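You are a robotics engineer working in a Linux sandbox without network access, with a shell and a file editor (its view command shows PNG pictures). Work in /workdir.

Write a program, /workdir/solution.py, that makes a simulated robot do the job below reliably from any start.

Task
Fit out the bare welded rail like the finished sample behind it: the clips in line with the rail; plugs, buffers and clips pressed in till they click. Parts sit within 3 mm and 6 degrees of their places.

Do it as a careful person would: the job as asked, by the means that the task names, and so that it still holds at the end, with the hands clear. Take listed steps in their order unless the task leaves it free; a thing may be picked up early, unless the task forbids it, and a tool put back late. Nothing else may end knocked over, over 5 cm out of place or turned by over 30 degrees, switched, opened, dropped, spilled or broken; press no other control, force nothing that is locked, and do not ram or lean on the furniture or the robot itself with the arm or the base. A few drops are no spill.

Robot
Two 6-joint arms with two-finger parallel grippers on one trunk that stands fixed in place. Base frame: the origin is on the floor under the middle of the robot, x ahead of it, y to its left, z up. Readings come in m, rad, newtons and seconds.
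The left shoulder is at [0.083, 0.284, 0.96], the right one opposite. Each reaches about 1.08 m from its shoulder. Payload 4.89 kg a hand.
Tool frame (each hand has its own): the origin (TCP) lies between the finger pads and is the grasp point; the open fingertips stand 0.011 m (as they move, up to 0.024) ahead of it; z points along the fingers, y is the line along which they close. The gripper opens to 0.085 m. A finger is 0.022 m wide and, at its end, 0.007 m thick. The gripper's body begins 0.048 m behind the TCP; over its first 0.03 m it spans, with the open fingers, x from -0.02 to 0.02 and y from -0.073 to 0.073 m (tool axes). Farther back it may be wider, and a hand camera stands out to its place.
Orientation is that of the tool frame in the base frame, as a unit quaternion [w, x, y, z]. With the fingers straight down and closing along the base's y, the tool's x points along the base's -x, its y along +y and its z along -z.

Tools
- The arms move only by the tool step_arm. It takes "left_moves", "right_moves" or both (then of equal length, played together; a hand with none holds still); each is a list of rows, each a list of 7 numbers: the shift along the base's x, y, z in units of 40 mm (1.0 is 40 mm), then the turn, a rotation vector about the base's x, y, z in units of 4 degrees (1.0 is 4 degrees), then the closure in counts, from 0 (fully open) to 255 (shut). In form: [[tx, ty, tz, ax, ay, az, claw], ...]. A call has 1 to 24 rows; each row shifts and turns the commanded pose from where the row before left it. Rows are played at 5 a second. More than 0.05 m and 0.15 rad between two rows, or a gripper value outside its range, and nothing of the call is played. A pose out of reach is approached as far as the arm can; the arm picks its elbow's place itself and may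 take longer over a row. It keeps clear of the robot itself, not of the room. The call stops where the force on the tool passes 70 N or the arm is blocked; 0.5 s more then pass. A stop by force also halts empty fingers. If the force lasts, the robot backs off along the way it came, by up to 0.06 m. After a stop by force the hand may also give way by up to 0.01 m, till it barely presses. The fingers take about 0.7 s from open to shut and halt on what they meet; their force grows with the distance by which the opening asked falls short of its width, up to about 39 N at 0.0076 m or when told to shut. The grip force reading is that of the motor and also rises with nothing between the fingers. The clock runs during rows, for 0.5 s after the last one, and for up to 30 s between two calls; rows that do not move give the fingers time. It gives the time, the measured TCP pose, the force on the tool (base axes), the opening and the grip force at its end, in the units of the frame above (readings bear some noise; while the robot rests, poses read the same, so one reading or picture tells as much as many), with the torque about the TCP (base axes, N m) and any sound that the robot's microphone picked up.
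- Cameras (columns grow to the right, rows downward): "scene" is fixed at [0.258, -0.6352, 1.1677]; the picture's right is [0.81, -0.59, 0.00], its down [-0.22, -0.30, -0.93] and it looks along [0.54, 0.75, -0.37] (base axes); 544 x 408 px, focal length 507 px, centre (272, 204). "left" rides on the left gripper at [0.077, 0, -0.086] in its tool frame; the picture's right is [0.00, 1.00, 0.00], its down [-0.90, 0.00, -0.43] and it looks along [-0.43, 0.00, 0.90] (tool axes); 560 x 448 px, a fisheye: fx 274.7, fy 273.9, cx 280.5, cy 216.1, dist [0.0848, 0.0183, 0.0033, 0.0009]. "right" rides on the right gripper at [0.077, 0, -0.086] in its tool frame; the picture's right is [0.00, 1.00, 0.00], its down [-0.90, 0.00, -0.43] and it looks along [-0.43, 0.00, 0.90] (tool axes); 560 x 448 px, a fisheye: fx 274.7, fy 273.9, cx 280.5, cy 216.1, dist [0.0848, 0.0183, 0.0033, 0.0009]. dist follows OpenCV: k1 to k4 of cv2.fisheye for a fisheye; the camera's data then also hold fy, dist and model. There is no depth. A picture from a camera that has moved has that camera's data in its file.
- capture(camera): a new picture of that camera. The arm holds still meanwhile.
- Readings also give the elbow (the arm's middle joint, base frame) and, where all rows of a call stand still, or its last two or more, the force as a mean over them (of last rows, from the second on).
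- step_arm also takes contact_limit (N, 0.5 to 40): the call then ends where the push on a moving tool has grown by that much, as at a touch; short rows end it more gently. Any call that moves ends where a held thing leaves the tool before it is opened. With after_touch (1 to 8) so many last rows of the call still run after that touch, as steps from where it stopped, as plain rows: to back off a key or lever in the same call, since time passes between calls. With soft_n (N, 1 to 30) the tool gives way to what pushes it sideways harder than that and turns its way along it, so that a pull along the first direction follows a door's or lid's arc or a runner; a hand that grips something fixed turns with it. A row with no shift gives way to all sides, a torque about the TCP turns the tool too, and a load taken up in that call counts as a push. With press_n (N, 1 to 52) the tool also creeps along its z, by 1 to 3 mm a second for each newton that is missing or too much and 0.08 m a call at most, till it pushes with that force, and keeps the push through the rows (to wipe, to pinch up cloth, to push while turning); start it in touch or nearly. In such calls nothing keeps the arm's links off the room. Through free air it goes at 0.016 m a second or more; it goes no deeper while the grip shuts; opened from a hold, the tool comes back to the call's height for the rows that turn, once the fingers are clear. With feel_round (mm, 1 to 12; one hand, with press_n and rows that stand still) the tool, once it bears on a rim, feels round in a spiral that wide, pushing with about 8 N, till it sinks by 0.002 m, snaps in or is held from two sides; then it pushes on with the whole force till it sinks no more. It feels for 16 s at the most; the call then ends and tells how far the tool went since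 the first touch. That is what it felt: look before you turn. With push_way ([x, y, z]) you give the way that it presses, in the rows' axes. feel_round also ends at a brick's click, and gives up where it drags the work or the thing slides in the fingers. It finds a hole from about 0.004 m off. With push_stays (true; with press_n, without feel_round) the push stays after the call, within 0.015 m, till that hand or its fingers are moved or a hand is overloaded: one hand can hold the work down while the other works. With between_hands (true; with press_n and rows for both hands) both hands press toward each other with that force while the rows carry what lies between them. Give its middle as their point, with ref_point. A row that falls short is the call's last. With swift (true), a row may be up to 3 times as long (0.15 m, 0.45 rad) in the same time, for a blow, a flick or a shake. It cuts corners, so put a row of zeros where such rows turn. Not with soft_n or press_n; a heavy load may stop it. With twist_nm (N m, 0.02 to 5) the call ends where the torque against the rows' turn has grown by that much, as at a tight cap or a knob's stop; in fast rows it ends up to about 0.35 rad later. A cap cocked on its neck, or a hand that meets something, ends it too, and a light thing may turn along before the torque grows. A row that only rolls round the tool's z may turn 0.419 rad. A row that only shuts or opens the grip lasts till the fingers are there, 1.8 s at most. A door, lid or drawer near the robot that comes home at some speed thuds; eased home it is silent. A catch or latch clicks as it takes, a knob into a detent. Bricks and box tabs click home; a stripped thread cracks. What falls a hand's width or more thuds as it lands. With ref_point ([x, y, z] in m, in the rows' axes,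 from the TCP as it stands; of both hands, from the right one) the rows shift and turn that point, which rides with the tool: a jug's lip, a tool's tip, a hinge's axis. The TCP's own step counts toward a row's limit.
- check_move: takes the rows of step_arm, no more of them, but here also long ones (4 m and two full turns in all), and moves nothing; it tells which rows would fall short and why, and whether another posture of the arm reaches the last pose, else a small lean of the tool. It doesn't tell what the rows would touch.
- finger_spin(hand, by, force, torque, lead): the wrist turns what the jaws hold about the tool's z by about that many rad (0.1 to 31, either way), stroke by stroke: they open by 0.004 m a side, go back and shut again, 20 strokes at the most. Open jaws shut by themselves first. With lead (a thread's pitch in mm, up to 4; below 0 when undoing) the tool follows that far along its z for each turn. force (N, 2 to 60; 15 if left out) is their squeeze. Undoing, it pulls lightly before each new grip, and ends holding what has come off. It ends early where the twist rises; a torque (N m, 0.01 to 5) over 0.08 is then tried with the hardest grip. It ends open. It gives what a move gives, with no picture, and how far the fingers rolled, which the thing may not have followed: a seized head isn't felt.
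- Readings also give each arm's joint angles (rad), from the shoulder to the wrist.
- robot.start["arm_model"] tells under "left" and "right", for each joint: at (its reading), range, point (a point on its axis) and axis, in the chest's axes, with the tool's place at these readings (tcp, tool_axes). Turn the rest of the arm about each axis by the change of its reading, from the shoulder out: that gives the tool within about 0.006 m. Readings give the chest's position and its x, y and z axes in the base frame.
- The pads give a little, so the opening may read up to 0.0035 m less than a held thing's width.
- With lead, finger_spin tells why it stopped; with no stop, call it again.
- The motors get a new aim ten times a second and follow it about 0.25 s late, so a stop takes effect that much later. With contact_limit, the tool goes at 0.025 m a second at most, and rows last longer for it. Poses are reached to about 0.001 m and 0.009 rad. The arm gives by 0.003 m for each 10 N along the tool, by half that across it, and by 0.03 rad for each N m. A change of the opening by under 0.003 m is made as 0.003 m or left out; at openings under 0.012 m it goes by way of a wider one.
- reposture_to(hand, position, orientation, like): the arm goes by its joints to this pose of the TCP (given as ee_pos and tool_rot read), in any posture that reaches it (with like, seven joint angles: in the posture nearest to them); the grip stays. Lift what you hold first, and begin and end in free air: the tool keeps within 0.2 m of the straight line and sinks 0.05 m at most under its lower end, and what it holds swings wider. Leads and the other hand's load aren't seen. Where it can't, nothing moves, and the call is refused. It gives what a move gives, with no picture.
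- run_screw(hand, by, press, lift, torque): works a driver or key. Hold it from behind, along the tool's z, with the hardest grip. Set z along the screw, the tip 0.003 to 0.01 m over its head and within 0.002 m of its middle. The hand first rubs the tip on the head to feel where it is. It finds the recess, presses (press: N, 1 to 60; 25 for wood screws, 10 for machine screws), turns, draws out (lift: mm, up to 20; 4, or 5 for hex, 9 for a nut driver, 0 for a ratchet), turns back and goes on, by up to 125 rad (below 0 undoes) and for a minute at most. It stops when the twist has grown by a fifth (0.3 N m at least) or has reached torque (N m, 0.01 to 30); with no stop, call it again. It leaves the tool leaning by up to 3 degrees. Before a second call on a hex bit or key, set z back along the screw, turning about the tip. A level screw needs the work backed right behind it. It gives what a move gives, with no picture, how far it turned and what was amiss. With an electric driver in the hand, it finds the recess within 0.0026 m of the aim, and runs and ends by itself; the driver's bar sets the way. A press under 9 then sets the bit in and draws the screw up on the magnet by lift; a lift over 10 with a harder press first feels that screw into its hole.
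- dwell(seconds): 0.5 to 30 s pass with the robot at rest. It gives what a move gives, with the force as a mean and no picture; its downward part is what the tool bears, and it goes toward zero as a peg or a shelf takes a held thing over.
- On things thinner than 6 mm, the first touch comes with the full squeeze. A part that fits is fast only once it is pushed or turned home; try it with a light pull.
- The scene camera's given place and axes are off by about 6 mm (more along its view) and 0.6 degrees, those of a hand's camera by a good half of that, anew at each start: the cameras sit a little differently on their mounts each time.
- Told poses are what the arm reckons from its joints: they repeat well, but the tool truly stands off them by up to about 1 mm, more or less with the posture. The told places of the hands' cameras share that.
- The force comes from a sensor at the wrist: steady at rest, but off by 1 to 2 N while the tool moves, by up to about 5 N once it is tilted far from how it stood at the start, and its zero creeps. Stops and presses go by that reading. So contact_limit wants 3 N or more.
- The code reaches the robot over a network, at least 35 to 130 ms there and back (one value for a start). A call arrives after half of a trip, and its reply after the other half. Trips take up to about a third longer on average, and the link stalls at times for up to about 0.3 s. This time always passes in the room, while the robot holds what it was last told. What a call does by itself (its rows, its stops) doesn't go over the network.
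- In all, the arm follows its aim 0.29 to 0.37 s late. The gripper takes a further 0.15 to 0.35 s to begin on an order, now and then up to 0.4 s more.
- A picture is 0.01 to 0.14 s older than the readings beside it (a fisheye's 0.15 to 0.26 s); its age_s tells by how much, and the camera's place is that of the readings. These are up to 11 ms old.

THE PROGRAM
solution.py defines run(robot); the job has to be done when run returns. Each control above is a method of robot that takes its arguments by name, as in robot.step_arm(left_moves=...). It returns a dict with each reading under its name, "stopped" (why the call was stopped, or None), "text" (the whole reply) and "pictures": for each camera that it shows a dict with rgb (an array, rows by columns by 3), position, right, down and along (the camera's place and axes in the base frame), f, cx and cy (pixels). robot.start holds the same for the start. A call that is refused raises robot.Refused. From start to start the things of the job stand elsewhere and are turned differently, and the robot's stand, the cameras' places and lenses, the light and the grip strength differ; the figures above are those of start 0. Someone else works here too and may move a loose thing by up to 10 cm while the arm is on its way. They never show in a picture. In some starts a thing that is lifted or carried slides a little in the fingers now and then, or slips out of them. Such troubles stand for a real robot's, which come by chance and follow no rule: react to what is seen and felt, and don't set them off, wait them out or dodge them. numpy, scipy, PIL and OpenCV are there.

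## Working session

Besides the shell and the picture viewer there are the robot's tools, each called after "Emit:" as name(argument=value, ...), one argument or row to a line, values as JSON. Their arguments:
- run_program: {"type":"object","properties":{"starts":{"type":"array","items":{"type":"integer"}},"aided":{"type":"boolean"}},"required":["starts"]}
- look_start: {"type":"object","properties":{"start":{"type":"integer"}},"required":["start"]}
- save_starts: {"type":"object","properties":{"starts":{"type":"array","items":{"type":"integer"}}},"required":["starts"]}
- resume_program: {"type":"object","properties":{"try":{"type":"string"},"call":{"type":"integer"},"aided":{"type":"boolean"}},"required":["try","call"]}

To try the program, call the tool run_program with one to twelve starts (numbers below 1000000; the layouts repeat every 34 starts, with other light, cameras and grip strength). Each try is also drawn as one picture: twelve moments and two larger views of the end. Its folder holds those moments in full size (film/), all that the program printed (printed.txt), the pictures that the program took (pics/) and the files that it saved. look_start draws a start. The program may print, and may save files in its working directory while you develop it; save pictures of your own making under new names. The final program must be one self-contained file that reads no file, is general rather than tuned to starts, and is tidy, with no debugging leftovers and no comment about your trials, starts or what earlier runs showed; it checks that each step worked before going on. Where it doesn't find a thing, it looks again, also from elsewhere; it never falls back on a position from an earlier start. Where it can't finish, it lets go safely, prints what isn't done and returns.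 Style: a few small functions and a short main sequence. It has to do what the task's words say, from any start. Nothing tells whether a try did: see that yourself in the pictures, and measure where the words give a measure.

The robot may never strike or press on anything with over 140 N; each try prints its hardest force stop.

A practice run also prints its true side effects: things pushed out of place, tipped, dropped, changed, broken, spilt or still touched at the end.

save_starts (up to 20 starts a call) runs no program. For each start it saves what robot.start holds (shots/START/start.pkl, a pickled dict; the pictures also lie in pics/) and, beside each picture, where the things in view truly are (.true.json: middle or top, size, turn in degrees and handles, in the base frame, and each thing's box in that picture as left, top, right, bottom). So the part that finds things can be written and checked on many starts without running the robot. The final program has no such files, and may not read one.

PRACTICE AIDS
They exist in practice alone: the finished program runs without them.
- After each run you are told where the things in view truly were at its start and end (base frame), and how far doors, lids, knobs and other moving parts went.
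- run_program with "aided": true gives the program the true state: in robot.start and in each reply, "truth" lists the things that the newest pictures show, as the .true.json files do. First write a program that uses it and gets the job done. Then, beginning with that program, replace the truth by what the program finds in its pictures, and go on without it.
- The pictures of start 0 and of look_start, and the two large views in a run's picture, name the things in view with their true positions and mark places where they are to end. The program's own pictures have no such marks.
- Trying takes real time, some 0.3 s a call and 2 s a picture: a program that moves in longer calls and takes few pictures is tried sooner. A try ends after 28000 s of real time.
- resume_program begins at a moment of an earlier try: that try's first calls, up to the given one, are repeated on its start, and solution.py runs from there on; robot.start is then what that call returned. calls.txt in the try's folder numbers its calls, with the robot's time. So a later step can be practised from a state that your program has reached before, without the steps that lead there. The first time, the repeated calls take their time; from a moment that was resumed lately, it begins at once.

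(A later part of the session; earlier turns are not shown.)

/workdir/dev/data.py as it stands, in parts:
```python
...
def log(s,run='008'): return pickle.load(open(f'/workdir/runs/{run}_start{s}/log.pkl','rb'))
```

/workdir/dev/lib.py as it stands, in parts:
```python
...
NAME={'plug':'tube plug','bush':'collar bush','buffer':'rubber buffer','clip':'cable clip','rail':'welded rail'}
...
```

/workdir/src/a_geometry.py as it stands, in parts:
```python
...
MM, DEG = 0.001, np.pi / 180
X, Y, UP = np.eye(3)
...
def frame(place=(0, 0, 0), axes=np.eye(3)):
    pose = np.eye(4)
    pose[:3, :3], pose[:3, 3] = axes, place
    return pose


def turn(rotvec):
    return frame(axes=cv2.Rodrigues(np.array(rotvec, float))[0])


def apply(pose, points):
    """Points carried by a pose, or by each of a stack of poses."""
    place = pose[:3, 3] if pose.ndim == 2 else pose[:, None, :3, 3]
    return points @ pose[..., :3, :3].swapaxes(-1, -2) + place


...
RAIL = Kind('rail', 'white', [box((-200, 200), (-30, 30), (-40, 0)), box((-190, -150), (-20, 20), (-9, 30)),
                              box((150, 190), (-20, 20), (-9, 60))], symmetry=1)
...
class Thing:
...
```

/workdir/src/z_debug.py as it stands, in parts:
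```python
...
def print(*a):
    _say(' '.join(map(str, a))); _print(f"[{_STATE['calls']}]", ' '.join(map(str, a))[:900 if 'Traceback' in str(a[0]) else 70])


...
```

```bash
cd /workdir; cat src/f_job.py src/z_debug.py; cat dev/x_drop.py dev/build.py dev/lib.py dev/u1.py dev/pv.py dev/tr.sh; ls dev runs
```

```text
# ---------------------------------------------------------------- the job

PECKS = sorted(([i * 1.4 + j % 2 * 0.7, j * 1.2] for i in range(-3, 4) for j in range(-2, 3)),
               key=lambda p: np.hypot(p[0], 1.6 * p[1]))[:17]
SEARCH = [(0.95, 0.2), (0.95, -0.2), (0.75, 0), (0.75, 0.35), (0.75, -0.35), (1.05, 0), (1.0, 0.4), (1.0, -0.4)]


class Job:
    def __init__(self, robot):
        self.robot, self.bench = robot, Bench()
        readings = dict(robot.start)
        self.arms = [Arm(robot, name, readings) for name in ('left', 'right')]
        self.held, self.looked, self.searches = None, [], 0

    # -- getting about and looking

    def go(self, arm, pose):
        """Move one arm, with the other one out of its way."""
        terrain = Terrain(self.bench.known())
        for other in self.arms:
            if other is not arm:
                self.park(other)
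        while terrain.clearance(apply(pose, hand_points(round(arm.opening(), 3))), terrain.tight) < 0:
            pose = lifted(pose, 0.015)
        arm.travel(pose, terrain, apply(self.held.hold, self.held.kind.points) if self.held else np.empty((0, 3)))

    def park(self, arm):
        home = tool_pose([0.5, 0.5 * arm.side, 1.05], 0, 0)
        if apart(arm.pose(), home) > 0.02:
            arm.travel(home, Terrain(self.bench.known()), np.empty((0, 3)))

    def look(self, target, slant=0.0):
        """Look at a place, from somewhere new each time."""
        arm, pose = viewpoint(self.arms, target, Terrain(self.bench.known()), slant, self.looked)
        self.looked.append(pose)
        arm.claw = claw_for(OPEN)
        self.go(arm, pose)
        view = arm.view()
        self.bench.observe(view)
        return view

    def survey(self):
        """Look over the whole table with both hands, and calibrate their cameras on the way."""
        far, near = [], []
        for arm in self.arms:
            shots = []
            arm.grip(OPEN)
            for x, z, lean in ((0.68, 1.06, 40 * DEG), (0.70, 1.00, 12 * DEG)):
                self.go(arm, tool_pose([x, 0.18 * arm.side, z], 0, lean))
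                shots.append(arm.shot())
            pictures = [self.robot.start['pictures'][arm.name]] + [shot[0] for shot in shots]
            brightest = dict(pictures[1], rgb=np.max([picture['rgb'] for picture in pictures], 0))
            arm.mount = calibrate(View(brightest, *shots[0][1:], np.eye(4)), OPEN)
            far.append(View(*shots[0], arm.mount))
            near.append(View(*shots[1], arm.mount))
        self.bench.views = far + near
        self.bench.observe(*self.bench.views)

    def search(self):
        """Look at the next of some places all over the table."""
        if self.searches >= 2 * len(SEARCH):
            raise Stuck('the search found nothing more')
        self.searches += 1
        self.look(np.array([*SEARCH[(self.searches - 1) % len(SEARCH)], TABLE]))

    def check_rail(self):
        """Place the rail by its holes, and see which of them are still open."""
        open_holes = len(HOLES) - sum(seat.filled and seat.hole is not None for seat in self.bench.seats)
        view = self.look(self.bench.one(RAIL).pose[:3, 3], 25 * DEG)
        rail = self.bench.one(RAIL)
        seen = self.bench.sight_rail(view) if rail else set()
        if not rail or len(seen) < open_holes - 1:
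            raise Trouble('the holes of the rail are not to be seen')
        self.bench.check_bushes(view)
        note('sighted', seen=seen, bench=self.bench)  #D
        rail.seen_from = 0

    def read_seats(self):
        """The seats, with the kind of part that the sample has in each."""
        views, stand = self.bench.views, self.bench.one(STAND)
        for _ in range(4):
            kinds = next(filter(None, (read_sample(view, stand) for view in views)), None)
            if kinds:
                self.bench.seats = [Seat(PLUG, mouth) for mouth in MOUTHS]
                self.bench.seats += [Seat(kind, HOLES[i] * X, i) for i, kind in enumerate(kinds)]
                note('surveyed', bench=self.bench)  #D
                return
            views = [self.look(apply(stand.pose, 0.045 * UP), 55 * DEG)]
        raise Stuck('the sample cannot be read')

    # -- handling the parts

    def inspect(self, part, move, seats):
        """Look closely at a part from over its pick pose, and plan again by what that shows."""
        for _ in range(4):
            arm, planned = move.arm, move.pick
            arm.claw = claw_for(move.width + SLACK)
            self.go(arm, hover(planned))
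            view = arm.view()
            self.bench.observe(view)
            if part not in self.bench.things or not self.bench.refit(view, part):
                self.bench.forget(part)
                raise Trouble(f'the {part.kind.name} is no longer where it was')
            note('hover', part=part, arm=arm)  #D
            move = plan(self.bench, self.arms, part, seats)
            if not move:
                raise Trouble(f'no way to take the {part.kind.name}')
            if move.arm is arm and np.abs(move.pick - planned).max() < 0.35 and apart(move.pick, planned) < 0.02:
                note('move', move=move)  #D
                return move
        arm.failed_at.append(planned)
        raise Trouble(f'the {part.kind.name} looks different each time')

    def take(self, part, move):
        arm = move.arm
        arm.claw = claw_for(move.width + SLACK)
        self.go(arm, lifted(move.pick, 0.025))
        self.bench.forget(part)
        down = arm.follow([move.pick], 0.005, contact_limit=12) or gap(arm.pose(), move.pick)[0][2] > -2 * MM
        if down:
            arm.settle(move.pick)
            off = apply(np.linalg.inv(arm.pose()), move.pick[:3, 3])
            move.hold = frame(off * [1, 0, 1]) @ move.hold
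            arm.grip(0)
        note('gripped', arm=arm, move=move)  #D
        if not down or not move.width - (4 if move.exact else 12) * MM < arm.opening() < move.width + 2 * MM:
            arm.failed_at.append(move.pick)
            raise Trouble(f'missed the {part.kind.name}')
        self.held = move
        arm.shift(0.02 * UP, 2)
        self.check_hold()

    def still_held(self):
        return self.held and self.held.arm.opening() > self.held.width - (6 if self.held.exact else 14) * MM

    def check_hold(self):
        if not self.still_held():
            raise Trouble(f'the {self.held.kind.name} has slipped out of the fingers')

    def let_go(self):
        move, self.held = self.held, None
        move.arm.grip(move.width + SLACK)
        move.arm.shift((0, 0, 0), 2)
        move.arm.shift(0.04 * UP, 3)

    def set_down(self, tool):
        """Lower the held part to this tool pose, or till it touches, and leave it there."""
        arm = self.held.arm
        self.go(arm, lifted(tool, 0.02))
        self.check_hold()
        arm.follow([tool], 0.004, contact_limit=5)
        self.let_go()

    def move_aside(self, move):
        self.set_down(lifted(move.goal @ np.linalg.inv(move.hold), move.short + 0.5 * MM))
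        self.bench.things.append(Thing(move.kind, move.goal))

    def insert(self, move):
        """Carry the held part to its seat, feel it into the hole and press it home if the grip allows."""
        arm, seat, rail, stem = move.arm, move.seat, self.bench.one(RAIL), -move.kind.low[2]
        on_rail = np.linalg.inv(rail.pose) @ move.goal
        self.go(arm, hover(lifted(move.goal @ np.linalg.inv(move.hold), stem), 0.055))
        self.check_hold()
        view = arm.view()
        if bare_share(view, rail) > 0.25:
            rail.seen_from = np.inf
            raise Trouble('the rail has moved')
        seen = self.bench.sight_rail(view)
        note('sighted', arm=arm, seen=seen, bench=self.bench, move=move)  #D
        seated, clicks = rail.pose @ on_rail @ np.linalg.inv(move.hold), arm.clicks
        self.go(arm, lifted(seated, stem + 0.012))
        seat.tries += 1
        if not self.peck(seated, stem, max(move.short, 0.5 * MM if seat.kind is BUSH else 2.5 * MM)):
            arm.failed_at.append(seated)
            raise Trouble(f'the {seat.kind.name} does not go into its hole')
        seat.filled = True
        if seat.kind is BUSH:
            seat.done = arm.pose()[2, 3] - seated[2, 3] < move.short + 3 * MM
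        elif move.short < 0.5 * MM:
            seat.done = self.press(arm, clicks)
        self.let_go()

    def peck(self, seated, stem, stop):
        """Lower the held part's stem at points round the aim till it sinks in."""
        arm, side, top = self.held.arm, seated[:3, 1], stem + 3.5 * MM
        for along, across in PECKS:
            aim = frame((along * np.cross(side, UP) + across * side) * MM + top * UP) @ seated
            arm.follow([aim], 0.01, rest=1)
            arm.settle(aim)
            arm.shift((stop - top) * UP, int((top - stop) / (3 * MM)) + 1, contact_limit=8)
            self.check_hold()
            height = arm.pose()[2, 3] - seated[2, 3]
            note('peck', arm=arm, at=(along, across), depth=stem - height, aim=aim)  #D
            if height < stem - 3.8 * MM:
                return True
            arm.shift(max(0, top - height) * UP)
        return False

    def press(self, arm, clicks):
        """Push straight down, harder step by step, till a further click is heard; then ease off."""
        rest = arm.force()
        for _ in range(16):
            load = arm.force() - rest
            if arm.clicks > clicks or load[2] > 52 or not arm.shift(load * [0.25, 0.25, 0] * MM - 4 * MM * UP, 2):
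                break
        note('pressed', arm=arm, load=arm.force() - rest, click=arm.clicks > clicks)  #D
        for _ in range(5):
            load = arm.force() - rest
            if load[2] > 7:
                arm.shift(0.45 * MM * load, 2)
        return arm.clicks > clicks

    def press_home(self, seat):
        """Press a part that stands in its hole with the shut fingertips."""
        seat.tries += 1
        arm, tool = press_pose(self.arms, seat.kind, self.bench.seat_pose(seat), Terrain(self.bench.known(but=seat)))
        arm.claw, clicks = claw_for(0), arm.clicks
        self.go(arm, lifted(tool, 0.018))
        arm.settle(lifted(tool, 0.018))
        seat.filled = not arm.shift(-0.027 * UP, 9, contact_limit=6)
        height = arm.pose()[2, 3] - tool[2, 3]
        note('touch', arm=arm, height=height, tool=tool)  #D
        seat.done = seat.filled and (abs(height) < 3 * MM if seat.kind is BUSH else self.press(arm, clicks))
        arm.shift(0.04 * UP, 3)
        if not seat.done:
            arm.failed_at.append(tool)
            self.bench.one(RAIL).seen_from = np.inf
            raise Trouble(f'the {seat.kind.name} has not gone home')

    def fit_next(self, todo):
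        """Bring the part that is easiest to fit to its seat, or a step nearer; False if none can be taken."""
        for kind in PARTS:
            seats = [seat for seat in todo if seat.kind is kind]
            parts = {part: plan(self.bench, self.arms, part, seats) for part in self.bench.all(kind) if seats}
            part = min(filter(parts.get, parts), key=lambda part: parts[part].cost, default=None)
            if part:
                move = self.inspect(part, parts[part], seats)
                self.take(part, move)
                self.insert(move) if move.seat else self.move_aside(move)
                return True
        return False

    # -- the sequence

    def step(self):
        """Do the next thing that is due; False once a last look shows nothing left to do."""
        bench = self.bench
        todo = [seat for seat in bench.seats if not seat.done and seat.tries < 6]
        if not bench.views:
            self.survey()
        elif not (bench.one(RAIL) and bench.one(STAND)):
            self.search()
        elif bench.one(RAIL).seen_from > 0:
            self.check_rail()
        elif not bench.seats:
            self.read_seats()
        elif not todo:
            self.check_rail()
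            return any(not seat.done and seat.tries < 6 for seat in bench.seats)
        elif any(seat.filled for seat in todo):
            self.press_home(next(seat for seat in todo if seat.filled))
        elif not self.fit_next(todo):
            self.search()
        return True

    def recover(self):
        """After trouble: put back what is held, draw the hand clear and look at where it was."""
        for arm in self.arms:
            if self.still_held() and self.held.arm is arm:
                arm.shift(0.02 * UP, 2)
                self.set_down(lifted(self.held.pick, MM))
        self.held = None
        for arm in self.arms:
            if arm.pose()[2, 3] < 0.95:
                arm.grip(min(OPEN, arm.opening() + SLACK))
                arm.shift(0.05 * UP, 3)
                self.look(arm.pose()[:3, 3] * [1, 1, 0] + TABLE * UP)

    def finish(self):
        """Take both hands clear and tell what isn't done."""
        for arm in self.arms:
            with suppress(Trouble):
                self.park(arm)
        left = [seat.kind.name for seat in self.bench.seats if not seat.done] if self.bench.seats else ['everything']
        print('Not done: ' + ', '.join(left) if left else 'The rail is fitted out like the sample.')


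def run(robot):
    job = Job(robot)
    for _ in range(80):
        try:
            if not job.step():
                break
        except Trouble as trouble:
            print('Trouble:', trouble)
            with suppress(Trouble):
                job.recover()
        except Stuck as reason:
            print('Giving up:', reason)
            break
    job.finish()


import pickle, time, traceback
SURVEY_ONLY = False
_LOG, _STATE = [], dict(truth=None, read=None, calls=0, t0=time.process_time())
_NAME = {'plug': 'tube plug', 'bush': 'collar bush', 'buffer': 'rubber buffer', 'clip': 'cable clip', 'rail': 'welded rail'}
np.set_printoptions(suppress=True, precision=1, linewidth=200)


def _err(kind, pose):
    c = [k for k in _STATE['truth'] or [] if k['name'] == _NAME.get(kind.name, kind.name)]
    if not c:
        return ''
    m = apply(pose, kind.middle)
    k = min(c, key=lambda k: np.linalg.norm(m - k['centre']))
    return f"err {(m - k['centre']) * 1000} y{k['yaw']:.0f} t{k['tilt']}"


def _al(p):
    return f"az {np.degrees(bearing(p[:3, 1])) - 90:.0f} lean {np.degrees(np.arcsin(-p[2, 0])):.0f}"


def _say(s):
    open('trace.txt', 'a').write(s + '\n')


_print = print


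def print(*a):
    _say(' '.join(map(str, a))); _print(f"[{_STATE['calls']}]", ' '.join(map(str, a))[:900 if 'Traceback' in str(a[0]) else 70])


def note(tag, **k):
    r, a = _STATE['read'], k.get('arm')
    s = ''
    if tag == 'hover':
        p = k['part']; s = f"{p.kind.name} {p.middle() * 1000} tilt {np.degrees(np.arccos(p.pose[2, 2])):.0f} x {np.degrees(bearing(p.pose[:3, 0])):.0f} {_err(p.kind, p.pose)}"
    elif tag == 'move':
        m = k['move']; s = f"{m.arm.name} cost {m.cost:.1f} pick {_al(m.pick)} -> {m.seat and m.seat.place * 1000} {m.goal[:2, 3] * 1000} {_al(m.goal @ np.linalg.inv(m.hold))} short {m.short * 1000:.1f}"
    elif tag == 'gripped':
        s = f"w {a.opening() * 1000:.1f} off {gap(k['move'].pick, a.pose())[0] * 1000} f {a.force()}"
    elif tag == 'sighted':
        p = k['bench'].one(RAIL).pose; s = f"{sorted(k['seen'])} {p[:3, 3] * 1000} {np.degrees(bearing(p[:3, 0])):.1f} {_err(RAIL, p)}"
        if 'move' in k: s += ' HELD ' + _err(k['move'].kind, a.pose() @ k['move'].hold)
    elif tag == 'peck':
        s = f"{np.array(k['at'])} depth {k['depth'] * 1000:.1f} off {gap(k['aim'], a.pose())[0][:2] * 1000} f {a.force()} tq {np.array(r[a.name + '_ft_torque']) * 100}"
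    elif tag == 'pressed':
        s = f"{k['load']} click {k['click']}"
    elif tag == 'touch':
        s = f"{a.name} {_al(k['tool'])} height {k['height'] * 1000:.1f}"
    elif tag == 'surveyed':
        b = k['bench']; s = ' '.join(t.kind.name for t in b.things) + ' | ' + ' '.join(f"{x.kind.name}{x.hole}" for x in b.seats)
    else:
        s = ' '.join(f'{n}={v}' for n, v in k.items() if n != 'arm')
    _LOG.append(dict(cam=None, tag=tag, text=s, move=k.get('move') and dict(hold=k['move'].hold.copy(), width=k['move'].width, kind=k['move'].kind.name)))
    _say(f"[{_STATE['calls']} {r['time']:.0f}s] {tag} {s}")


class _Proxy:
    def __init__(self, robot):
        self.robot, self.start, self.Refused = robot, robot.start, robot.Refused
        _STATE['read'] = {k: v for k, v in robot.start.items() if k not in ('pictures', 'arm_model')}
        for h in ('left', 'right'):
            if h in robot.start.get('pictures', {}):
                _LOG.append(dict(cam=h, tag='start', pic=robot.start['pictures'][h], truth=robot.start.get('truth'), read=_STATE['read']))

    def step_arm(self, **k):
        r = self.robot.step_arm(**k); _STATE['calls'] += 1
        _STATE['read'] = {n: v for n, v in r.items() if n != 'pictures'}
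        if r['stopped'] and 'contact_limit' not in k or r.get('heard') not in (None, 'snap'):
            _say(f"[{_STATE['calls']} {r['time']:.0f}s] STOP/HEARD {r['stopped']} {r.get('heard')}")
        return r

    def capture(self, camera):
        r = self.robot.capture(camera=camera); _STATE['calls'] += 1; _STATE['truth'] = r.get('truth')
        _LOG.append(dict(cam=camera, tag=str(_STATE['calls']), pic=r['pictures'][camera], truth=r.get('truth'), read=_STATE['read']))
        return r


_run = run


def run(robot):
    try:
        _run(_Proxy(robot))
    except Exception:
        print(traceback.format_exc()[-900:])
    finally:
        pickle.dump(_LOG, open('log.pkl', 'wb'))
        print(f"END t={_STATE['read']['time']:.0f} cpu={time.process_time() - _STATE['t0']:.0f}")


_ins, _step, _D = Job.insert, _Proxy.step_arm, dict(armed=False, rng=None, n=0)


def _insert(self, move):
    if _D['rng'] is None:
        _D['rng'] = np.random.default_rng(int(self.robot.start['pictures']['left']['rgb'].sum()))
    g = _D['rng']
    if _D['n'] < 5 and g.random() < (0.6 if move.kind in (CLIP, PLUG) else 0.35):
        _D['n'] += 1
        mode = g.choice(['path', 'path', 'path', 'hover', 'near'])
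        _say(f'DROP {move.kind.name} {mode}')
        arm, stem = move.arm, -move.kind.low[2]
        seated = move.goal @ np.linalg.inv(move.hold)
        _D.update(armed=mode == 'path', arm=arm, width=move.width)
        self.go(arm, hover(lifted(seated, stem), 0.055))
        if mode == 'near':
            _D['armed'] = True
            self.go(arm, lifted(seated, stem + 0.012))
        arm.grip(move.width + 0.012); arm.shift((0, 0, 0), 2); arm.grip(0)
        raise Trouble(f'test drop {move.kind.name}')
    _ins(self, move)


def _step_arm(self, **k):
    key = _D['armed'] and _D['arm'].name + '_moves'
    if key in k:
        _D['armed'] = False
        rows = [list(r) for r in k[key]]
        i = int(_D['rng'].integers(len(rows)))
        rows = rows[:i] + [r[:6] + [claw_for(_D['width'] + 0.012)] for r in (rows[i:] + [[0] * 7] * 3)[:4]]
        _step(self, **{key: rows[:24]})
        return dict(_step(self, **{key: [[0] * 6 + [255]]}), stopped='test drop')
    return _step(self, **k)


Job.insert, _Proxy.step_arm = _insert, _step_arm
import glob,sys
mode=sys.argv[1] if len(sys.argv)>1 else 'debug'
s=''.join(open(f).read() for f in sorted(glob.glob('/workdir/src/[a-y]_*.py')))
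if mode=='final': s=''.join(l for l in s.splitlines(True) if not l.rstrip().endswith('#D'))
else:
    s+=open('/workdir/src/z_debug.py').read()
    if mode=='survey': s=s.replace('SURVEY_ONLY = False','SURVEY_ONLY = True')
    for extra in sys.argv[2:]: s+=open(extra).read()
compile(s,'solution.py','exec'); open('/workdir/solution.py','w').write(s); print(mode,len(s.splitlines()),'lines')
import sys,glob,pickle,time,json
for f in sorted(glob.glob('/workdir/src/[a-y]_*.py')): exec(compile(open(f).read(),f,'exec'))
import data
from mont import mont
np.set_printoptions(suppress=True,precision=2,linewidth=170)
def toolof(r,h):
    q=r[h+'_tool_rot']; return frame(r[h+'_ee_pos'],Rotation.from_quat([*q[1:],q[0]]).as_matrix())
def viewof(l,mount=np.eye(4)):
    h=l['cam']; return View(l['pic'],toolof(l['read'],h),l['read'][h+'_grip_width'],mount)
def startview(s,h,mount=np.eye(4)):
    d=pickle.load(open(f'/workdir/shots/{s}/start.pkl','rb')); return View(d['pictures'][h],toolof(d,h),d[h+'_grip_width'],mount)
def mvec(m): return np.r_[m[:3,3]*1000,Rotation.from_matrix(m[:3,:3]).as_rotvec()*1000]
def calib(L,h):
    L=[l for l in L if l['cam']==h and l['read'][h+'_grip_width']>.08]
    l=dict(L[0]); l['pic']=dict(l['pic'],rgb=np.max([k['pic']['rgb'] for k in L],0)); return calibrate(viewof(l),.085)
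NAME={'plug':'tube plug','bush':'collar bush','buffer':'rubber buffer','clip':'cable clip','rail':'welded rail'}
def match(t,T):
    n=NAME.get(t.kind.name,t.kind.name); c=[k for k in T if k['name']==n]
    if not c: return None,None
    k=min(c,key=lambda k:np.linalg.norm(np.array(k['centre'])-t.middle())); return k,(t.middle()-k['centre'])*1000
def tilt(t): return np.degrees(np.arccos(np.clip(t.pose[2,2],-1,1)))
def yawof(t):
    a=t.pose[:3,0] if abs(t.pose[2,0])<.5 and not(t.kind is BUFFER) else t.pose[:3,2]; return np.degrees(bearing(a))
def draw(v,things,k=1):
    im=cv2.resize(v.rgb[...,::-1].astype(np.uint8),None,fx=k,fy=k,interpolation=cv2.INTER_CUBIC)
    for t in things:
        for s in t.solids():
            if np.ptp(s,axis=0).max()>.06 and len(s)==8:
                for a in range(8):
                    for b in range(a):
                        if bin(a^b).count('1')==1: cv2.polylines(im,[((v.project(np.linspace(s[a],s[b],12))+.5)*k-.5).round().astype(np.int32)],False,(0,255,255),1)
            else: cv2.polylines(im,[cv2.convexHull((((v.project(s)+.5)*k-.5)*16).round().astype(np.int32))],True,(0,255,0),1,cv2.LINE_AA,4)
    return im
def report(b,T):
    out=[]
    for t in b.things:
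        k,e=match(t,T)
        if k is None: out.append(f"{t.kind.name} {t.pose[:3,3]} {yawof(t):.0f}"); continue
        per={'plug':90,'bush':1e-9,'buffer':360,'rail':360}.get(t.kind.name,180); dy=(yawof(t)-k['yaw']+per/2)%per-per/2
        out.append(f"{t.kind.name} {np.linalg.norm(e):.1f}"+(f" y{dy:.0f}" if abs(dy)>4 else '')+(f" T{tilt(t):.0f}/{k['tilt']}" if abs(tilt(t)-k['tilt'])>15 else ''))
    return '; '.join(out)
from lib import *
from multiprocessing import Pool
def railof(T):
    k=[t for t in T if t['name']=='welded rail']
    return k and Thing(RAIL,frame([*k[0]['centre'][:2],.78])@turn(k[0]['yaw']*DEG*UP))
def one(f):
    L=[l for l in pickle.load(open(f,'rb')) if l['cam'] and l['tag']!='start']; M={h:calib([l for l in L if int(l['tag'])<13],h) for h in('left','right')}
    out=[]
    for l in L:
        r=railof(l['truth'])
        if not r: continue
        v=viewof(l,M[l['cam']]); whole=v.sample(v.clear,apply(r.pose,RAIL.points)[None]).mean()
        out.append((round(float(bare_share(v,r)),2),l['tag'],round(float(whole),2)))
    return f.split('/')[3],sorted(out)[::-1][:8]
with Pool(2) as p:
    for r in p.imap(one,sorted(glob.glob('/workdir/runs/01[23]*/log.pkl'))): print(r)
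# pv.py RUNDIR:call ... : pictures of runs by call number
from lib import *
ims=[]
for a in sys.argv[1:]:
    r,cs=a.split(':'); L=pickle.load(open(f'/workdir/runs/{r}/log.pkl','rb'))
    for c in cs.split(','):
        l=min((l for l in L if l['cam'] and l['tag']!='start'),key=lambda l:abs(int(l['tag'])-int(c))); im=l['pic']['rgb'][...,::-1].copy(); cv2.putText(im,r[4:]+' '+l['tag']+' '+l['cam'],(5,20),0,.6,(0,255,255),1); ims.append(im)
mont(ims,3,'../v/a.png')
#!/bin/bash
# tr.sh RUN from to
awk -v a=$2 -v b=$3 '{ if (match($0,/^\[[0-9]+/)) c=substr($0,2,RLENGTH-1)+0; if (c>=a && c<=b) print }' /workdir/runs/$1/trace.txt | grep -v "gripped\|surveyed" | sed 's/ tq .*//; s/; the commanded.*//; s/  */ /g' | cut -c1-150 | awk '/peck/{n++; if(n>3)next} !/peck/{n=0} {print}'
dev:
build.py
c2.py
cam.py
corr5L.npy
data.py
e1.py
e2.py
e3.py
e4.py
f1.py
f2.py
f3.py
f4.py
kin.py
lib.py
m1.py
mont.py
pv.py
s1.py
s2.py
s3.py
s4.py
s5.py
s6.py
s7.py
t1.py
t2.py
t3.py
t4.py
t5.py
t6.py
t7.py
t8.py
tr.sh
u1.py
u2.py
x_drop.py

runs:
002_start5
004_start5
005_start5
006_start5
007_start5
008_start11
008_start14
008_start17
008_start29
008_start30
008_start31
008_start5
008_start8
009_start0
009_start1
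009_start10
009_start11
009_start2
009_start3
009_start4
009_start5
009_start6
009_start7
009_start8
009_start9
010_start12
010_start13
010_start14
010_start15
010_start16
010_start17
010_start18
010_start19
010_start20
010_start21
010_start22
011_start23
011_start24
011_start25
011_start26
011_start27
011_start28
011_start29
011_start30
011_start31
011_start32
011_start33
012_start0
012_start12
012_start19
012_start23
012_start5
012_start8
013_start37
013_start41
013_start43
013_start45
013_start48
013_start51
014_start37
015_start37
016_start37
017_start68
017_start70
017_start74
017_start78
017_start81
017_start82
017_start83
017_start86
017_start90
017_start93
017_start95
017_start99
```

```bash
cd /workdir/dev; cat data.py | head -30; cat mont.py; cat > w1.py <<'EOF'
from lib import *
def railof(T):
    k=[t for t in T if t['name']=='welded rail']
    return k and Thing(RAIL,frame([*k[0]['centre'][:2],.78])@turn(k[0]['yaw']*DEG*UP))
for f in sorted(glob.glob('/workdir/runs/017*/log.pkl')):
    L=[l for l in pickle.load(open(f,'rb')) if l['cam'] and l['tag']!='start']
    seen={}
    for l in L:
        r=railof(l['truth'])
        if not r: continue
        for t in l['truth']:
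            if t['name'] in NAME.values() and t['name']!='welded rail':
                p=apply(np.linalg.inv(r.pose),np.array(t['centre']))*1000
                if abs(p[0])<230 and abs(p[1])<65 and p[2]<90:
                    key=(t['name'],tuple((p/4).round().astype(int)*4),t['tilt']//8*8)
                    seen.setdefault(key,[]).append((l['tag'],p.round(),t['tilt']))
    print(f.split('/')[3],len(L))
    for k,v in seen.items():
        p=v[0][1]; n=k[0]; tilt_=v[0][2]
        seated=tilt_<3 and abs(p[1])<3 and ((n=='tube plug' and (abs(p[2]-33)<2 or abs(p[2]-58)<2)) or (n=='cable clip' and abs(p[2]-5)<1.5) or (n=='rubber buffer' and abs(p[2]-4)<1.5) or (n=='collar bush' and abs(p[2]+13)<2))
        if not seated and len(v)>1: print('   ',n,p,tilt_,len(v),[a[0] for a in v][:8])
EOF
python3 w1.py; python3 - <<'EOF'
import pickle
L=pickle.load(open('/workdir/runs/017_start68/log.pkl','rb'))
print([l for l in L if l['cam']][5]['truth'][:4])
EOF
```

```text
import pickle,json,glob
def starts():
    for s in range(34):
        d=pickle.load(open(f'/workdir/shots/{s}/start.pkl','rb')); T={}
        for c in ['scene','left','right']:
            for t in json.load(open(f'/workdir/shots/{s}/pics/000_{c}.true.json'))['things']: T[(t['name'],tuple(t['centre']))]=t
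        yield s,d,list(T.values())
def log(s,run='008'): return pickle.load(open(f'/workdir/runs/{run}_start{s}/log.pkl','rb'))
import pickle,sys,cv2,numpy as np
def mont(ims,cols,out):
    h=max(i.shape[0] for i in ims); w=max(i.shape[1] for i in ims)
    ims=[cv2.copyMakeBorder(i,0,h-i.shape[0],0,w-i.shape[1],0) for i in ims]
    while len(ims)%cols: ims.append(np.zeros_like(ims[0]))
    cv2.imwrite(out,np.vstack([np.hstack(ims[i:i+cols]) for i in range(0,len(ims),cols)]))
if __name__=='__main__':
    L=pickle.load(open(sys.argv[1]+'/log.pkl','rb'))
    idx=eval(sys.argv[2]); cols=int(sys.argv[3]); crop=eval(sys.argv[4]) if len(sys.argv)>4 else None
    ims=[]
    for i in idx:
        if i>=len(L): break
        im=L[i]['pic']['rgb'][:,:,::-1].copy()
        if crop:
            x0,y0,x1,y1,k=crop; im=cv2.resize(im[y0:y1,x0:x1],None,fx=k,fy=k,interpolation=cv2.INTER_CUBIC)
        cv2.putText(im,f"{i} {L[i]['tag']}",(5,20),0,0.6,(0,255,255),2); ims.append(im)
    mont(ims,cols,'/workdir/v/a.png')
017_start68 105
    tube plug [-106.    4.   11.] 180 95 ['79', '82', '91', '111', '117', '130', '134', '148']
    cable clip [ 64.  45. -25.] 0 88 ['148', '150', '154', '156', '161', '164', '169', '172']
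017_start70 188
    tube plug [-80. -19.  11.] 0 5 ['30', '33', '39', '71', '80']
    tube plug [-63. -17.  18.] 72 2 ['192', '194']
    tube plug [-58.   6.  11.] 0 3 ['203', '219', '228']
    tube plug [-57.   6.  11.] 0 87 ['243', '257', '273', '284', '294', '316', '325', '336']
    collar bush [-66.  -1.  78.] 1 12 ['345', '367', '411', '433', '741', '817', '843', '959']
    collar bush [-66.  -3.  78.] 1 2 ['389', '1078']
    tube plug [-54.   7.  11.] 0 23 ['481', '484', '486', '491', '495', '499', '503', '518']
    collar bush [-66.  -2.  79.] 1 2 ['527', '1333']
    collar bush [-57. -63. -29.] 83 2 ['559', '561']
    collar bush [-57. -64. -30.] 83 2 ['579', '581']
    collar bush [ 70. -43. -30.] 83 2 ['595', '598']
    tube plug [-52.   1.  16.] 23 2 ['595', '598']
    tube plug [-52.   2.  16.] 23 5 ['613', '623', '635', '637', '647']
    collar bush [-65.  -2.  78.] 1 21 ['623', '717', '767', '791', '869', '890', '911', '935']
    collar bush [-65.  -2.  79.] 1 6 ['647', '693', '1007', '1128', '1382', '1580']
    tube plug [-51.   5.  12.] 3 33 ['659', '661', '669', '681', '683', '693', '705', '707']
    collar bush [-65.  -3.  78.] 1 3 ['669', '1204', '1253']
    tube plug [-58.   9.  11.] 0 22 ['1420', '1422', '1432', '1444', '1446', '1456', '1468', '1470']
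017_start74 60
    cable clip [51.  1. 11.] 90 14 ['124', '127', '140', '142', '156', '167', '169', '172']
017_start78 66
    tube plug [170.   2.  66.] 24 4 ['58', '61', '64', '78']
    tube plug [170.   1.  66.] 23 39 ['88', '109', '124', '139', '141', '156', '188', '197']
    tube plug [169.   0.  65.] 23 10 ['218', '232', '242', '263', '266', '270', '282', '295']
    rubber buffer [95. 10. 13.] 0 3 ['330', '334', '336']
    tube plug [169.  -0.  67.] 22 3 ['330', '334', '336']
    rubber buffer [107.  -0.   7.] 73 7 ['342', '344', '349', '354', '356', '358', '360']
017_start81 31
017_start82 65
    cable clip [ 18. -21.   9.] 90 54 ['103', '105', '119', '132', '135', '146', '158', '160']
    rubber buffer [-215.  -47.  -29.] 90 2 ['296', '298']
    rubber buffer [-137.   47.  -29.] 90 27 ['311', '314', '329', '333', '335', '344', '355', '364']
017_start83 35
    tube plug [-183.  -52.  -29.] 0 4 ['128', '130', '141', '143']
017_start86 53
017_start90 48
    cable clip [138.  57. -29.] 90 13 ['79', '81', '94', '96', '109', '112', '127', '142']
    cable clip [-65.  64. -31.] 90 2 ['142', '145']
    cable clip [139.  57. -29.] 90 25 ['215', '225', '246', '255', '272', '285', '292', '320']
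017_start93 43
    rubber buffer [-67. -64. -29.] 90 15 ['4', '6', '10', '12', '14', '16', '29', '32']
    tube plug [-151.  -11.   46.] 0 17 ['42', '45', '59', '72', '74', '83', '99', '109']
    tube plug [ 94. -65. -29.] 0 2 ['72', '74']
    tube plug [-148.  -63.  -29.] 0 3 ['214', '216', '230']
017_start95 56
    tube plug [-170.    1.   40.] 22 19 ['31', '34', '45', '48', '61', '81', '83', '96']
    tube plug [-171.    0.   42.] 23 29 ['69', '211', '220', '233', '247', '257', '285', '298']
    tube plug [171.   3.  71.] 25 6 ['155', '159', '164', '168', '171', '180']
    tube plug [172.  14.  71.] 0 25 ['211', '220', '285', '298', '308', '336', '342', '360']
    tube plug [172.  13.  71.] 0 3 ['233', '247', '257']
017_start99 153
    tube plug [169.   8.  81.] 0 100 ['76', '90', '94', '97', '111', '119', '131', '133']
    cable clip [21.  0. 11.] 90 16 ['90', '94', '97', '111', '119', '131', '133', '143']
    cable clip [22.  0. 69.] 0 4 ['143', '432', '481', '708']
    cable clip [20.  2. 11.] 90 2 ['170', '172']
    cable clip [22.  1. 71.] 1 5 ['199', '225', '554', '643', '730']
    cable clip [18.  2. 11.] 90 23 ['238', '242', '255', '257', '266', '277', '279', '288']
    cable clip [22.  2. 70.] 1 3 ['266', '288', '510']
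    cable clip [22.  1. 70.] 0 11 ['310', '334', '360', '386', '408', '454', '532', '576']
    cable clip [14.  2. 11.] 90 14 ['420', '423', '432', '467', '473', '475', '481', '493']
    cable clip [14.  3. 11.] 90 22 ['443', '445', '454', '543', '545', '554', '565', '567']
    cable clip [10.  5. 11.] 90 7 ['683', '685', '699', '708', '719', '721', '730']
    cable clip [ 24. -20.   9.] 90 57 ['759', '763', '766', '769', '771', '774', '776', '778']
[{'name': 'welded rail', 'centre': [0.93, 0.092, 0.79], 'size': [0.4, 0.06, 0.1], 'yaw': 101.0, 'tilt': 0, 'foot_top_z': [0.74, 0.84]}, {'name': 'collar bush', 'centre': [0.882, -0.151, 0.763], 'size': [0.025, 0.025, 0.046], 'yaw': -55.0, 'tilt': 0, 'foot_top_z': [0.74, 0.786]}, {'name': 'collar bush', 'centre': [0.723, 0.162, 0.763], 'size': [0.025, 0.025, 0.046], 'yaw': -54.0, 'tilt': 0, 'foot_top_z': [0.74, 0.786]}, {'name': 'tube plug', 'centre': [0.721, -0.323, 0.751], 'size': [0.04, 0.04, 0.023], 'yaw': -160.0, 'tilt': 0, 'foot_top_z': [0.74, 0.763]}]
```

```bash
cd /workdir/dev; python3 pv.py 017_start68:79,150 017_start70:203 017_start74:124 017_start78:61 017_start82:105 017_start95:34,159 017_start99:94
```

```text
(no output)
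```

View /workdir/v/a.png

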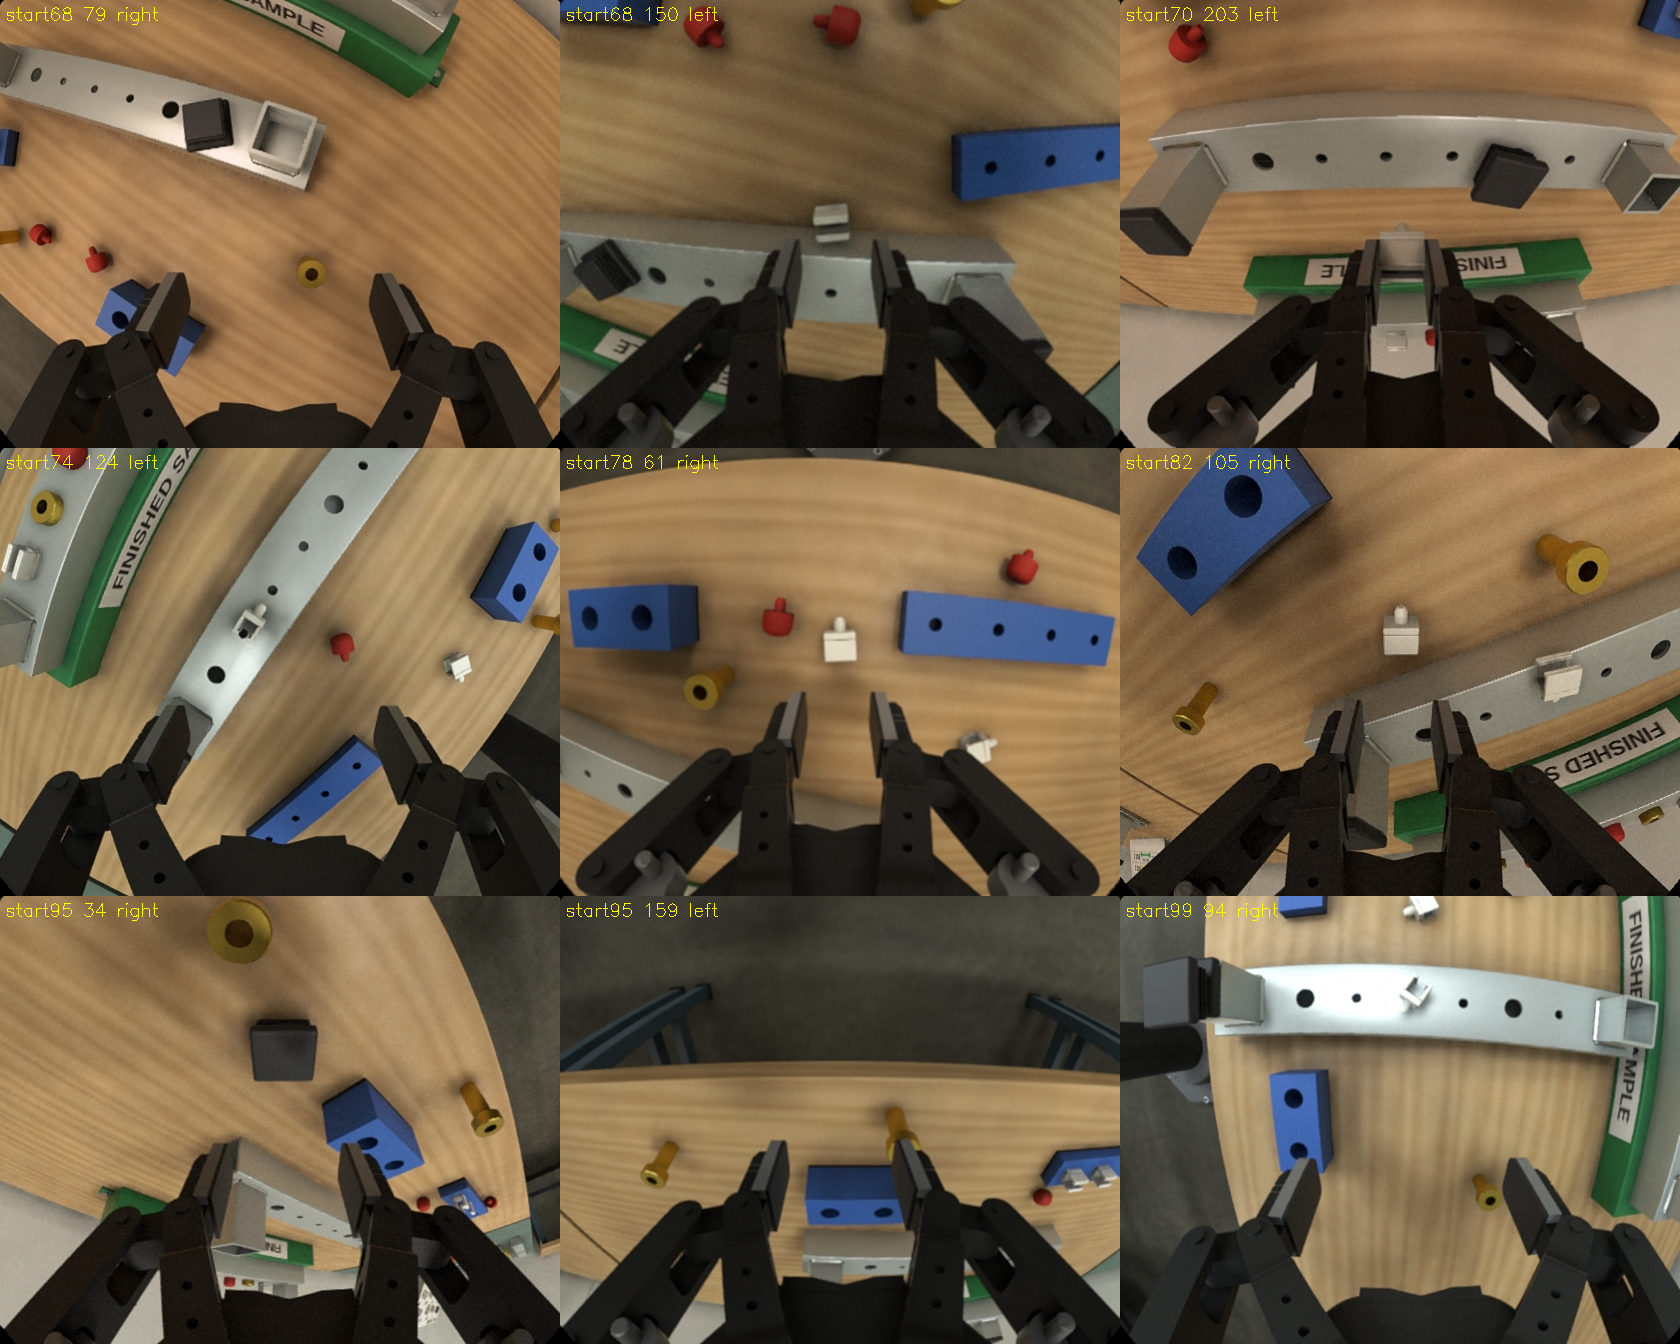

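```bash
cd /workdir; grep -n "clip" runs/017_start93/trace.txt | cut -c1-160 | head -30; echo; grep -h "gripped" runs/01[0-7]*/trace.txt runs/01[0-3]*/printed.txt 2>/dev/null | awk '{print $5}' | sort -n | uniq -c | awk '{printf "%s:%s ", $2,$1}'; echo; dev/tr.sh 017_start78 320 365
```

```text
2:[14 35s] surveyed stand rail bush block clip block bush bush buffer buffer plug plug clip clip | plugNone plugNone clip0 bush1 buffer2 clip3 buffer4 bush5
27:[99 213s] hover clip [675.1 132.2 763. ] tilt 0 x 91 err [0.1 0.2 0. ] y-89 t0
30:DROP clip path
32:[113 256s] hover clip [634.8  18.1 749. ] tilt 90 x 19 err [0.8 1.1 0. ] y19 t90
33:[117 274s] hover clip [633.3  17.6 749. ] tilt 90 x 18 err [-0.7  0.6  0. ] y19 t90
34:[120 286s] hover clip [631.4  19.3 749. ] tilt 90 x 19 err [-2.6  2.3  0. ] y19 t90
37:DROP clip path
39:[135 331s] hover clip [655.9 -30.8 751. ] tilt 90 x 173 err [-1.1  0.2  0. ] y160 t90
42:[151 372s] hover clip [676.1 -51.1 749. ] tilt 90 x -109 err [1.1 0.9 0. ] y-109 t90
49:[181 422s] hover clip [ 714.4 -279.6  751. ] tilt 90 x 173 err [-0.6  1.4  0. ] y160 t90

0.0:3 18.0:4 18.1:1 20.3:4 20.4:19 20.5:5 20.6:5 20.7:19 20.8:30 20.9:9 21.8:6 21.9:8 22.0:63 22.1:23 22.3:1 22.4:1 22.8:1 23.1:1 24.0:44 24.1:3 24.3:5 24.4:16 24.5:2 24.8:22 24.9:9 25.0:1 25.6:1 26.3:1 26.5:1 29.9:1 30.0:1 30.3:1 30.5:1 31.5:1 39.9:4 40.0:62 40.1:7 42.8:1 47.3:1 
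[336 820s] hover buffer [880.7 -47.1 792.6] tilt 120 x -177 err [-0.3 0.9 -0.4] y50 t0
Trouble: the left arm did not arrive: None
Trouble: the buffer is no longer where it was
[356 897s] sighted [1, 4] [ 867.9 -159.2 779.7] 72.3 err [-1.1 -0.2 -0.3] y72 t0
[358 913s] hover buffer [900.4 -59.4 790.7] tilt 90 x 178 err [-0.6 -2.4 3.7] y116 t75
[360 920s] hover buffer [900.2 -61. 790.7] tilt 90 x 179 err [-0.8 -4. 3.7] y116 t75
[360 920s] move right cost 4.0 pick az 89 lean 37 -> None [640. 0.] az 60 lean 37 short 0.0
```

```bash
cd /workdir; dev/tr.sh 017_start93 99 200; grep -h "gripped" runs/017_start93/trace.txt | cut -c1-60;  dev/tr.sh 017_start78 295 336; cd dev; python3 pv.py 017_start93:113,117,120,135,181,185 017_start78:330,334,336
```

```text
[99 213s] hover clip [675.1 132.2 763. ] tilt 0 x 91 err [0.1 0.2 0. ] y-89 t0
[99 213s] move right cost 0.0 pick az 1 lean -0 -> [22. 0. 0.] [820.6 -76.5] az 1 lean -0 short 0.0
DROP clip path
Trouble: the right arm did not arrive: test drop
[113 256s] hover clip [634.8 18.1 749. ] tilt 90 x 19 err [0.8 1.1 0. ] y19 t90
[117 274s] hover clip [633.3 17.6 749. ] tilt 90 x 18 err [-0.7 0.6 0. ] y19 t90
[120 286s] hover clip [631.4 19.3 749. ] tilt 90 x 19 err [-2.6 2.3 0. ] y19 t90
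[120 286s] move right cost 1.0 pick az -71 lean -45 -> [22. 0. 0.] [820.6 -76.5] az 1 lean 45 short 3.6
DROP clip path
Trouble: the right arm did not arrive: test drop
[135 331s] hover clip [655.9 -30.8 751. ] tilt 90 x 173 err [-1.1 0.2 0. ] y160 t90
[135 331s] move right cost 9.6 pick az -45 lean -0 -> None [ 720. -280.] az -45 lean -0 short 0.0
[151 372s] hover clip [676.1 -51.1 749. ] tilt 90 x -109 err [1.1 0.9 0. ] y-109 t90
[151 372s] move right cost 1.2 pick az -199 lean -45 -> [22. 0. 0.] [820.6 -76.5] az 1 lean 45 short 3.6
[161 393s] sighted [0, 1, 2, 3, 4, 5] [819.7 -54.5 780.1] -89.4 err [-1.3 0.5 0.1] y-89 t0 HELD err [-0.3 0.9 -0.9] y91 t1
[167 401s] peck [0. 0.] depth 6.3 off [0.3 0.1] f [ 2.6 -0.1 1.6]
[175 413s] touch right az 1 lean 12 height 0.3
[177 416s] pressed [-0.5 0.2 9.8] click True
[181 422s] hover clip [ 714.4 -279.6 751. ] tilt 90 x 173 err [-0.6 1.4 0. ] y160 t90
[181 422s] move right cost 2.5 pick az -7 lean 37 -> [-110. -0. -0.] [818.5 55.5] az -89 lean -53 short 3.0
[190 440s] sighted [0] [819.1 -53. 780. ] -89.3 err [-0.9 2. 0. ] y-90 t0 HELD err [-0.8 2.3 0.9] y91 t1
[196 448s] peck [0. 0.] depth 6.5 off [0.4 0.1] f [ 0.3 -0.7 2.3]
[22 52s] gripped w 40.0 off [-0.9  0.4  0.6] f [-0.3 -0.9  0
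[35 87s] gripped w 40.0 off [-0.1 -0.2  0.2] f [-0.1  0.1  0
[51 128s] gripped w 40.0 off [-0.3  0.5 -0.3] f [-0.1 -0.6  
[65 150s] gripped w 40.0 off [-0.2 -0.1 -0.4] f [ 0.2 -0.2  
[80 186s] gripped w 40.0 off [-0.8  0.2  1. ] f [0.2 0.2 2.7
[102 222s] gripped w 21.8 off [-0.1 -0.1  0.1] f [-0.6 -0.7 
[126 298s] gripped w 21.8 off [0.5 0.  0.5] f [0.2 0.1 1.4]
[141 349s] gripped w 26.3 off [-0.4 -0.4  0.6] f [-0.2 -0.5 
[157 384s] gripped w 21.8 off [-0.5  0.5  0.5] f [ 0.5 -0.4 
[187 433s] gripped w 18.1 off [-0.7 -0.6  0.6] f [0.  0.  0.
[222 514s] gripped w 20.4 off [ 0.3 -0.4 -0.2] f [0.1 0.  0.
[236 553s] gripped w 40.0 off [-0.4 -0.5  0.6] f [-1.5  0.4 
[252 580s] gripped w 40.0 off [ 0.3 -0.3  0.4] f [-0.3 -0.4 
[280 620s] gripped w 20.4 off [ 0.1 -0.1  0.2] f [-1.6  0.7 
[314 686s] gripped w 20.7 off [-0.2 -0.3 -0.1] f [-1.2  0.2 
[328 707s] gripped w 20.7 off [-0.7 -0.2  0.4] f [-0.1  0.4 
[358 763s] gripped w 24.8 off [-0.4  0.1 -0.6] f [-0.2  0.7 
[371 783s] gripped w 24.8 off [ 0.3  0.1 -0.5] f [-0.1 -0.7 
[388 812s] gripped w 24.4 off [ 1.  -0.1  0.1] f [-0.6 -0.3 
[298 723s] hover buffer [714.2 -59.8 751. ] tilt 90 x 29 err [-1.8 0.2 0. ] y29 t90
[298 723s] move left cost 9.9 pick az -45 lean 24 -> None [760. 360.] az -45 lean 24 short 0.0
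[312 762s] hover buffer [762.9 356.8 751. ] tilt 90 x 31 err [-0.1 -0.2 0. ] y31 t90
[312 762s] move left cost 2.1 pick az -59 lean -37 -> [66. 0. 0.] [880.4 -48.5] az -28 lean 53 short 5.0
DROP buffer hover
Trouble: test drop buffer
[336 820s] hover buffer [880.7 -47.1 792.6] tilt 120 x -177 err [-0.3 0.9 -0.4] y50 t0
Trouble: the left arm did not arrive: None
Trouble: the buffer is no longer where it was
```

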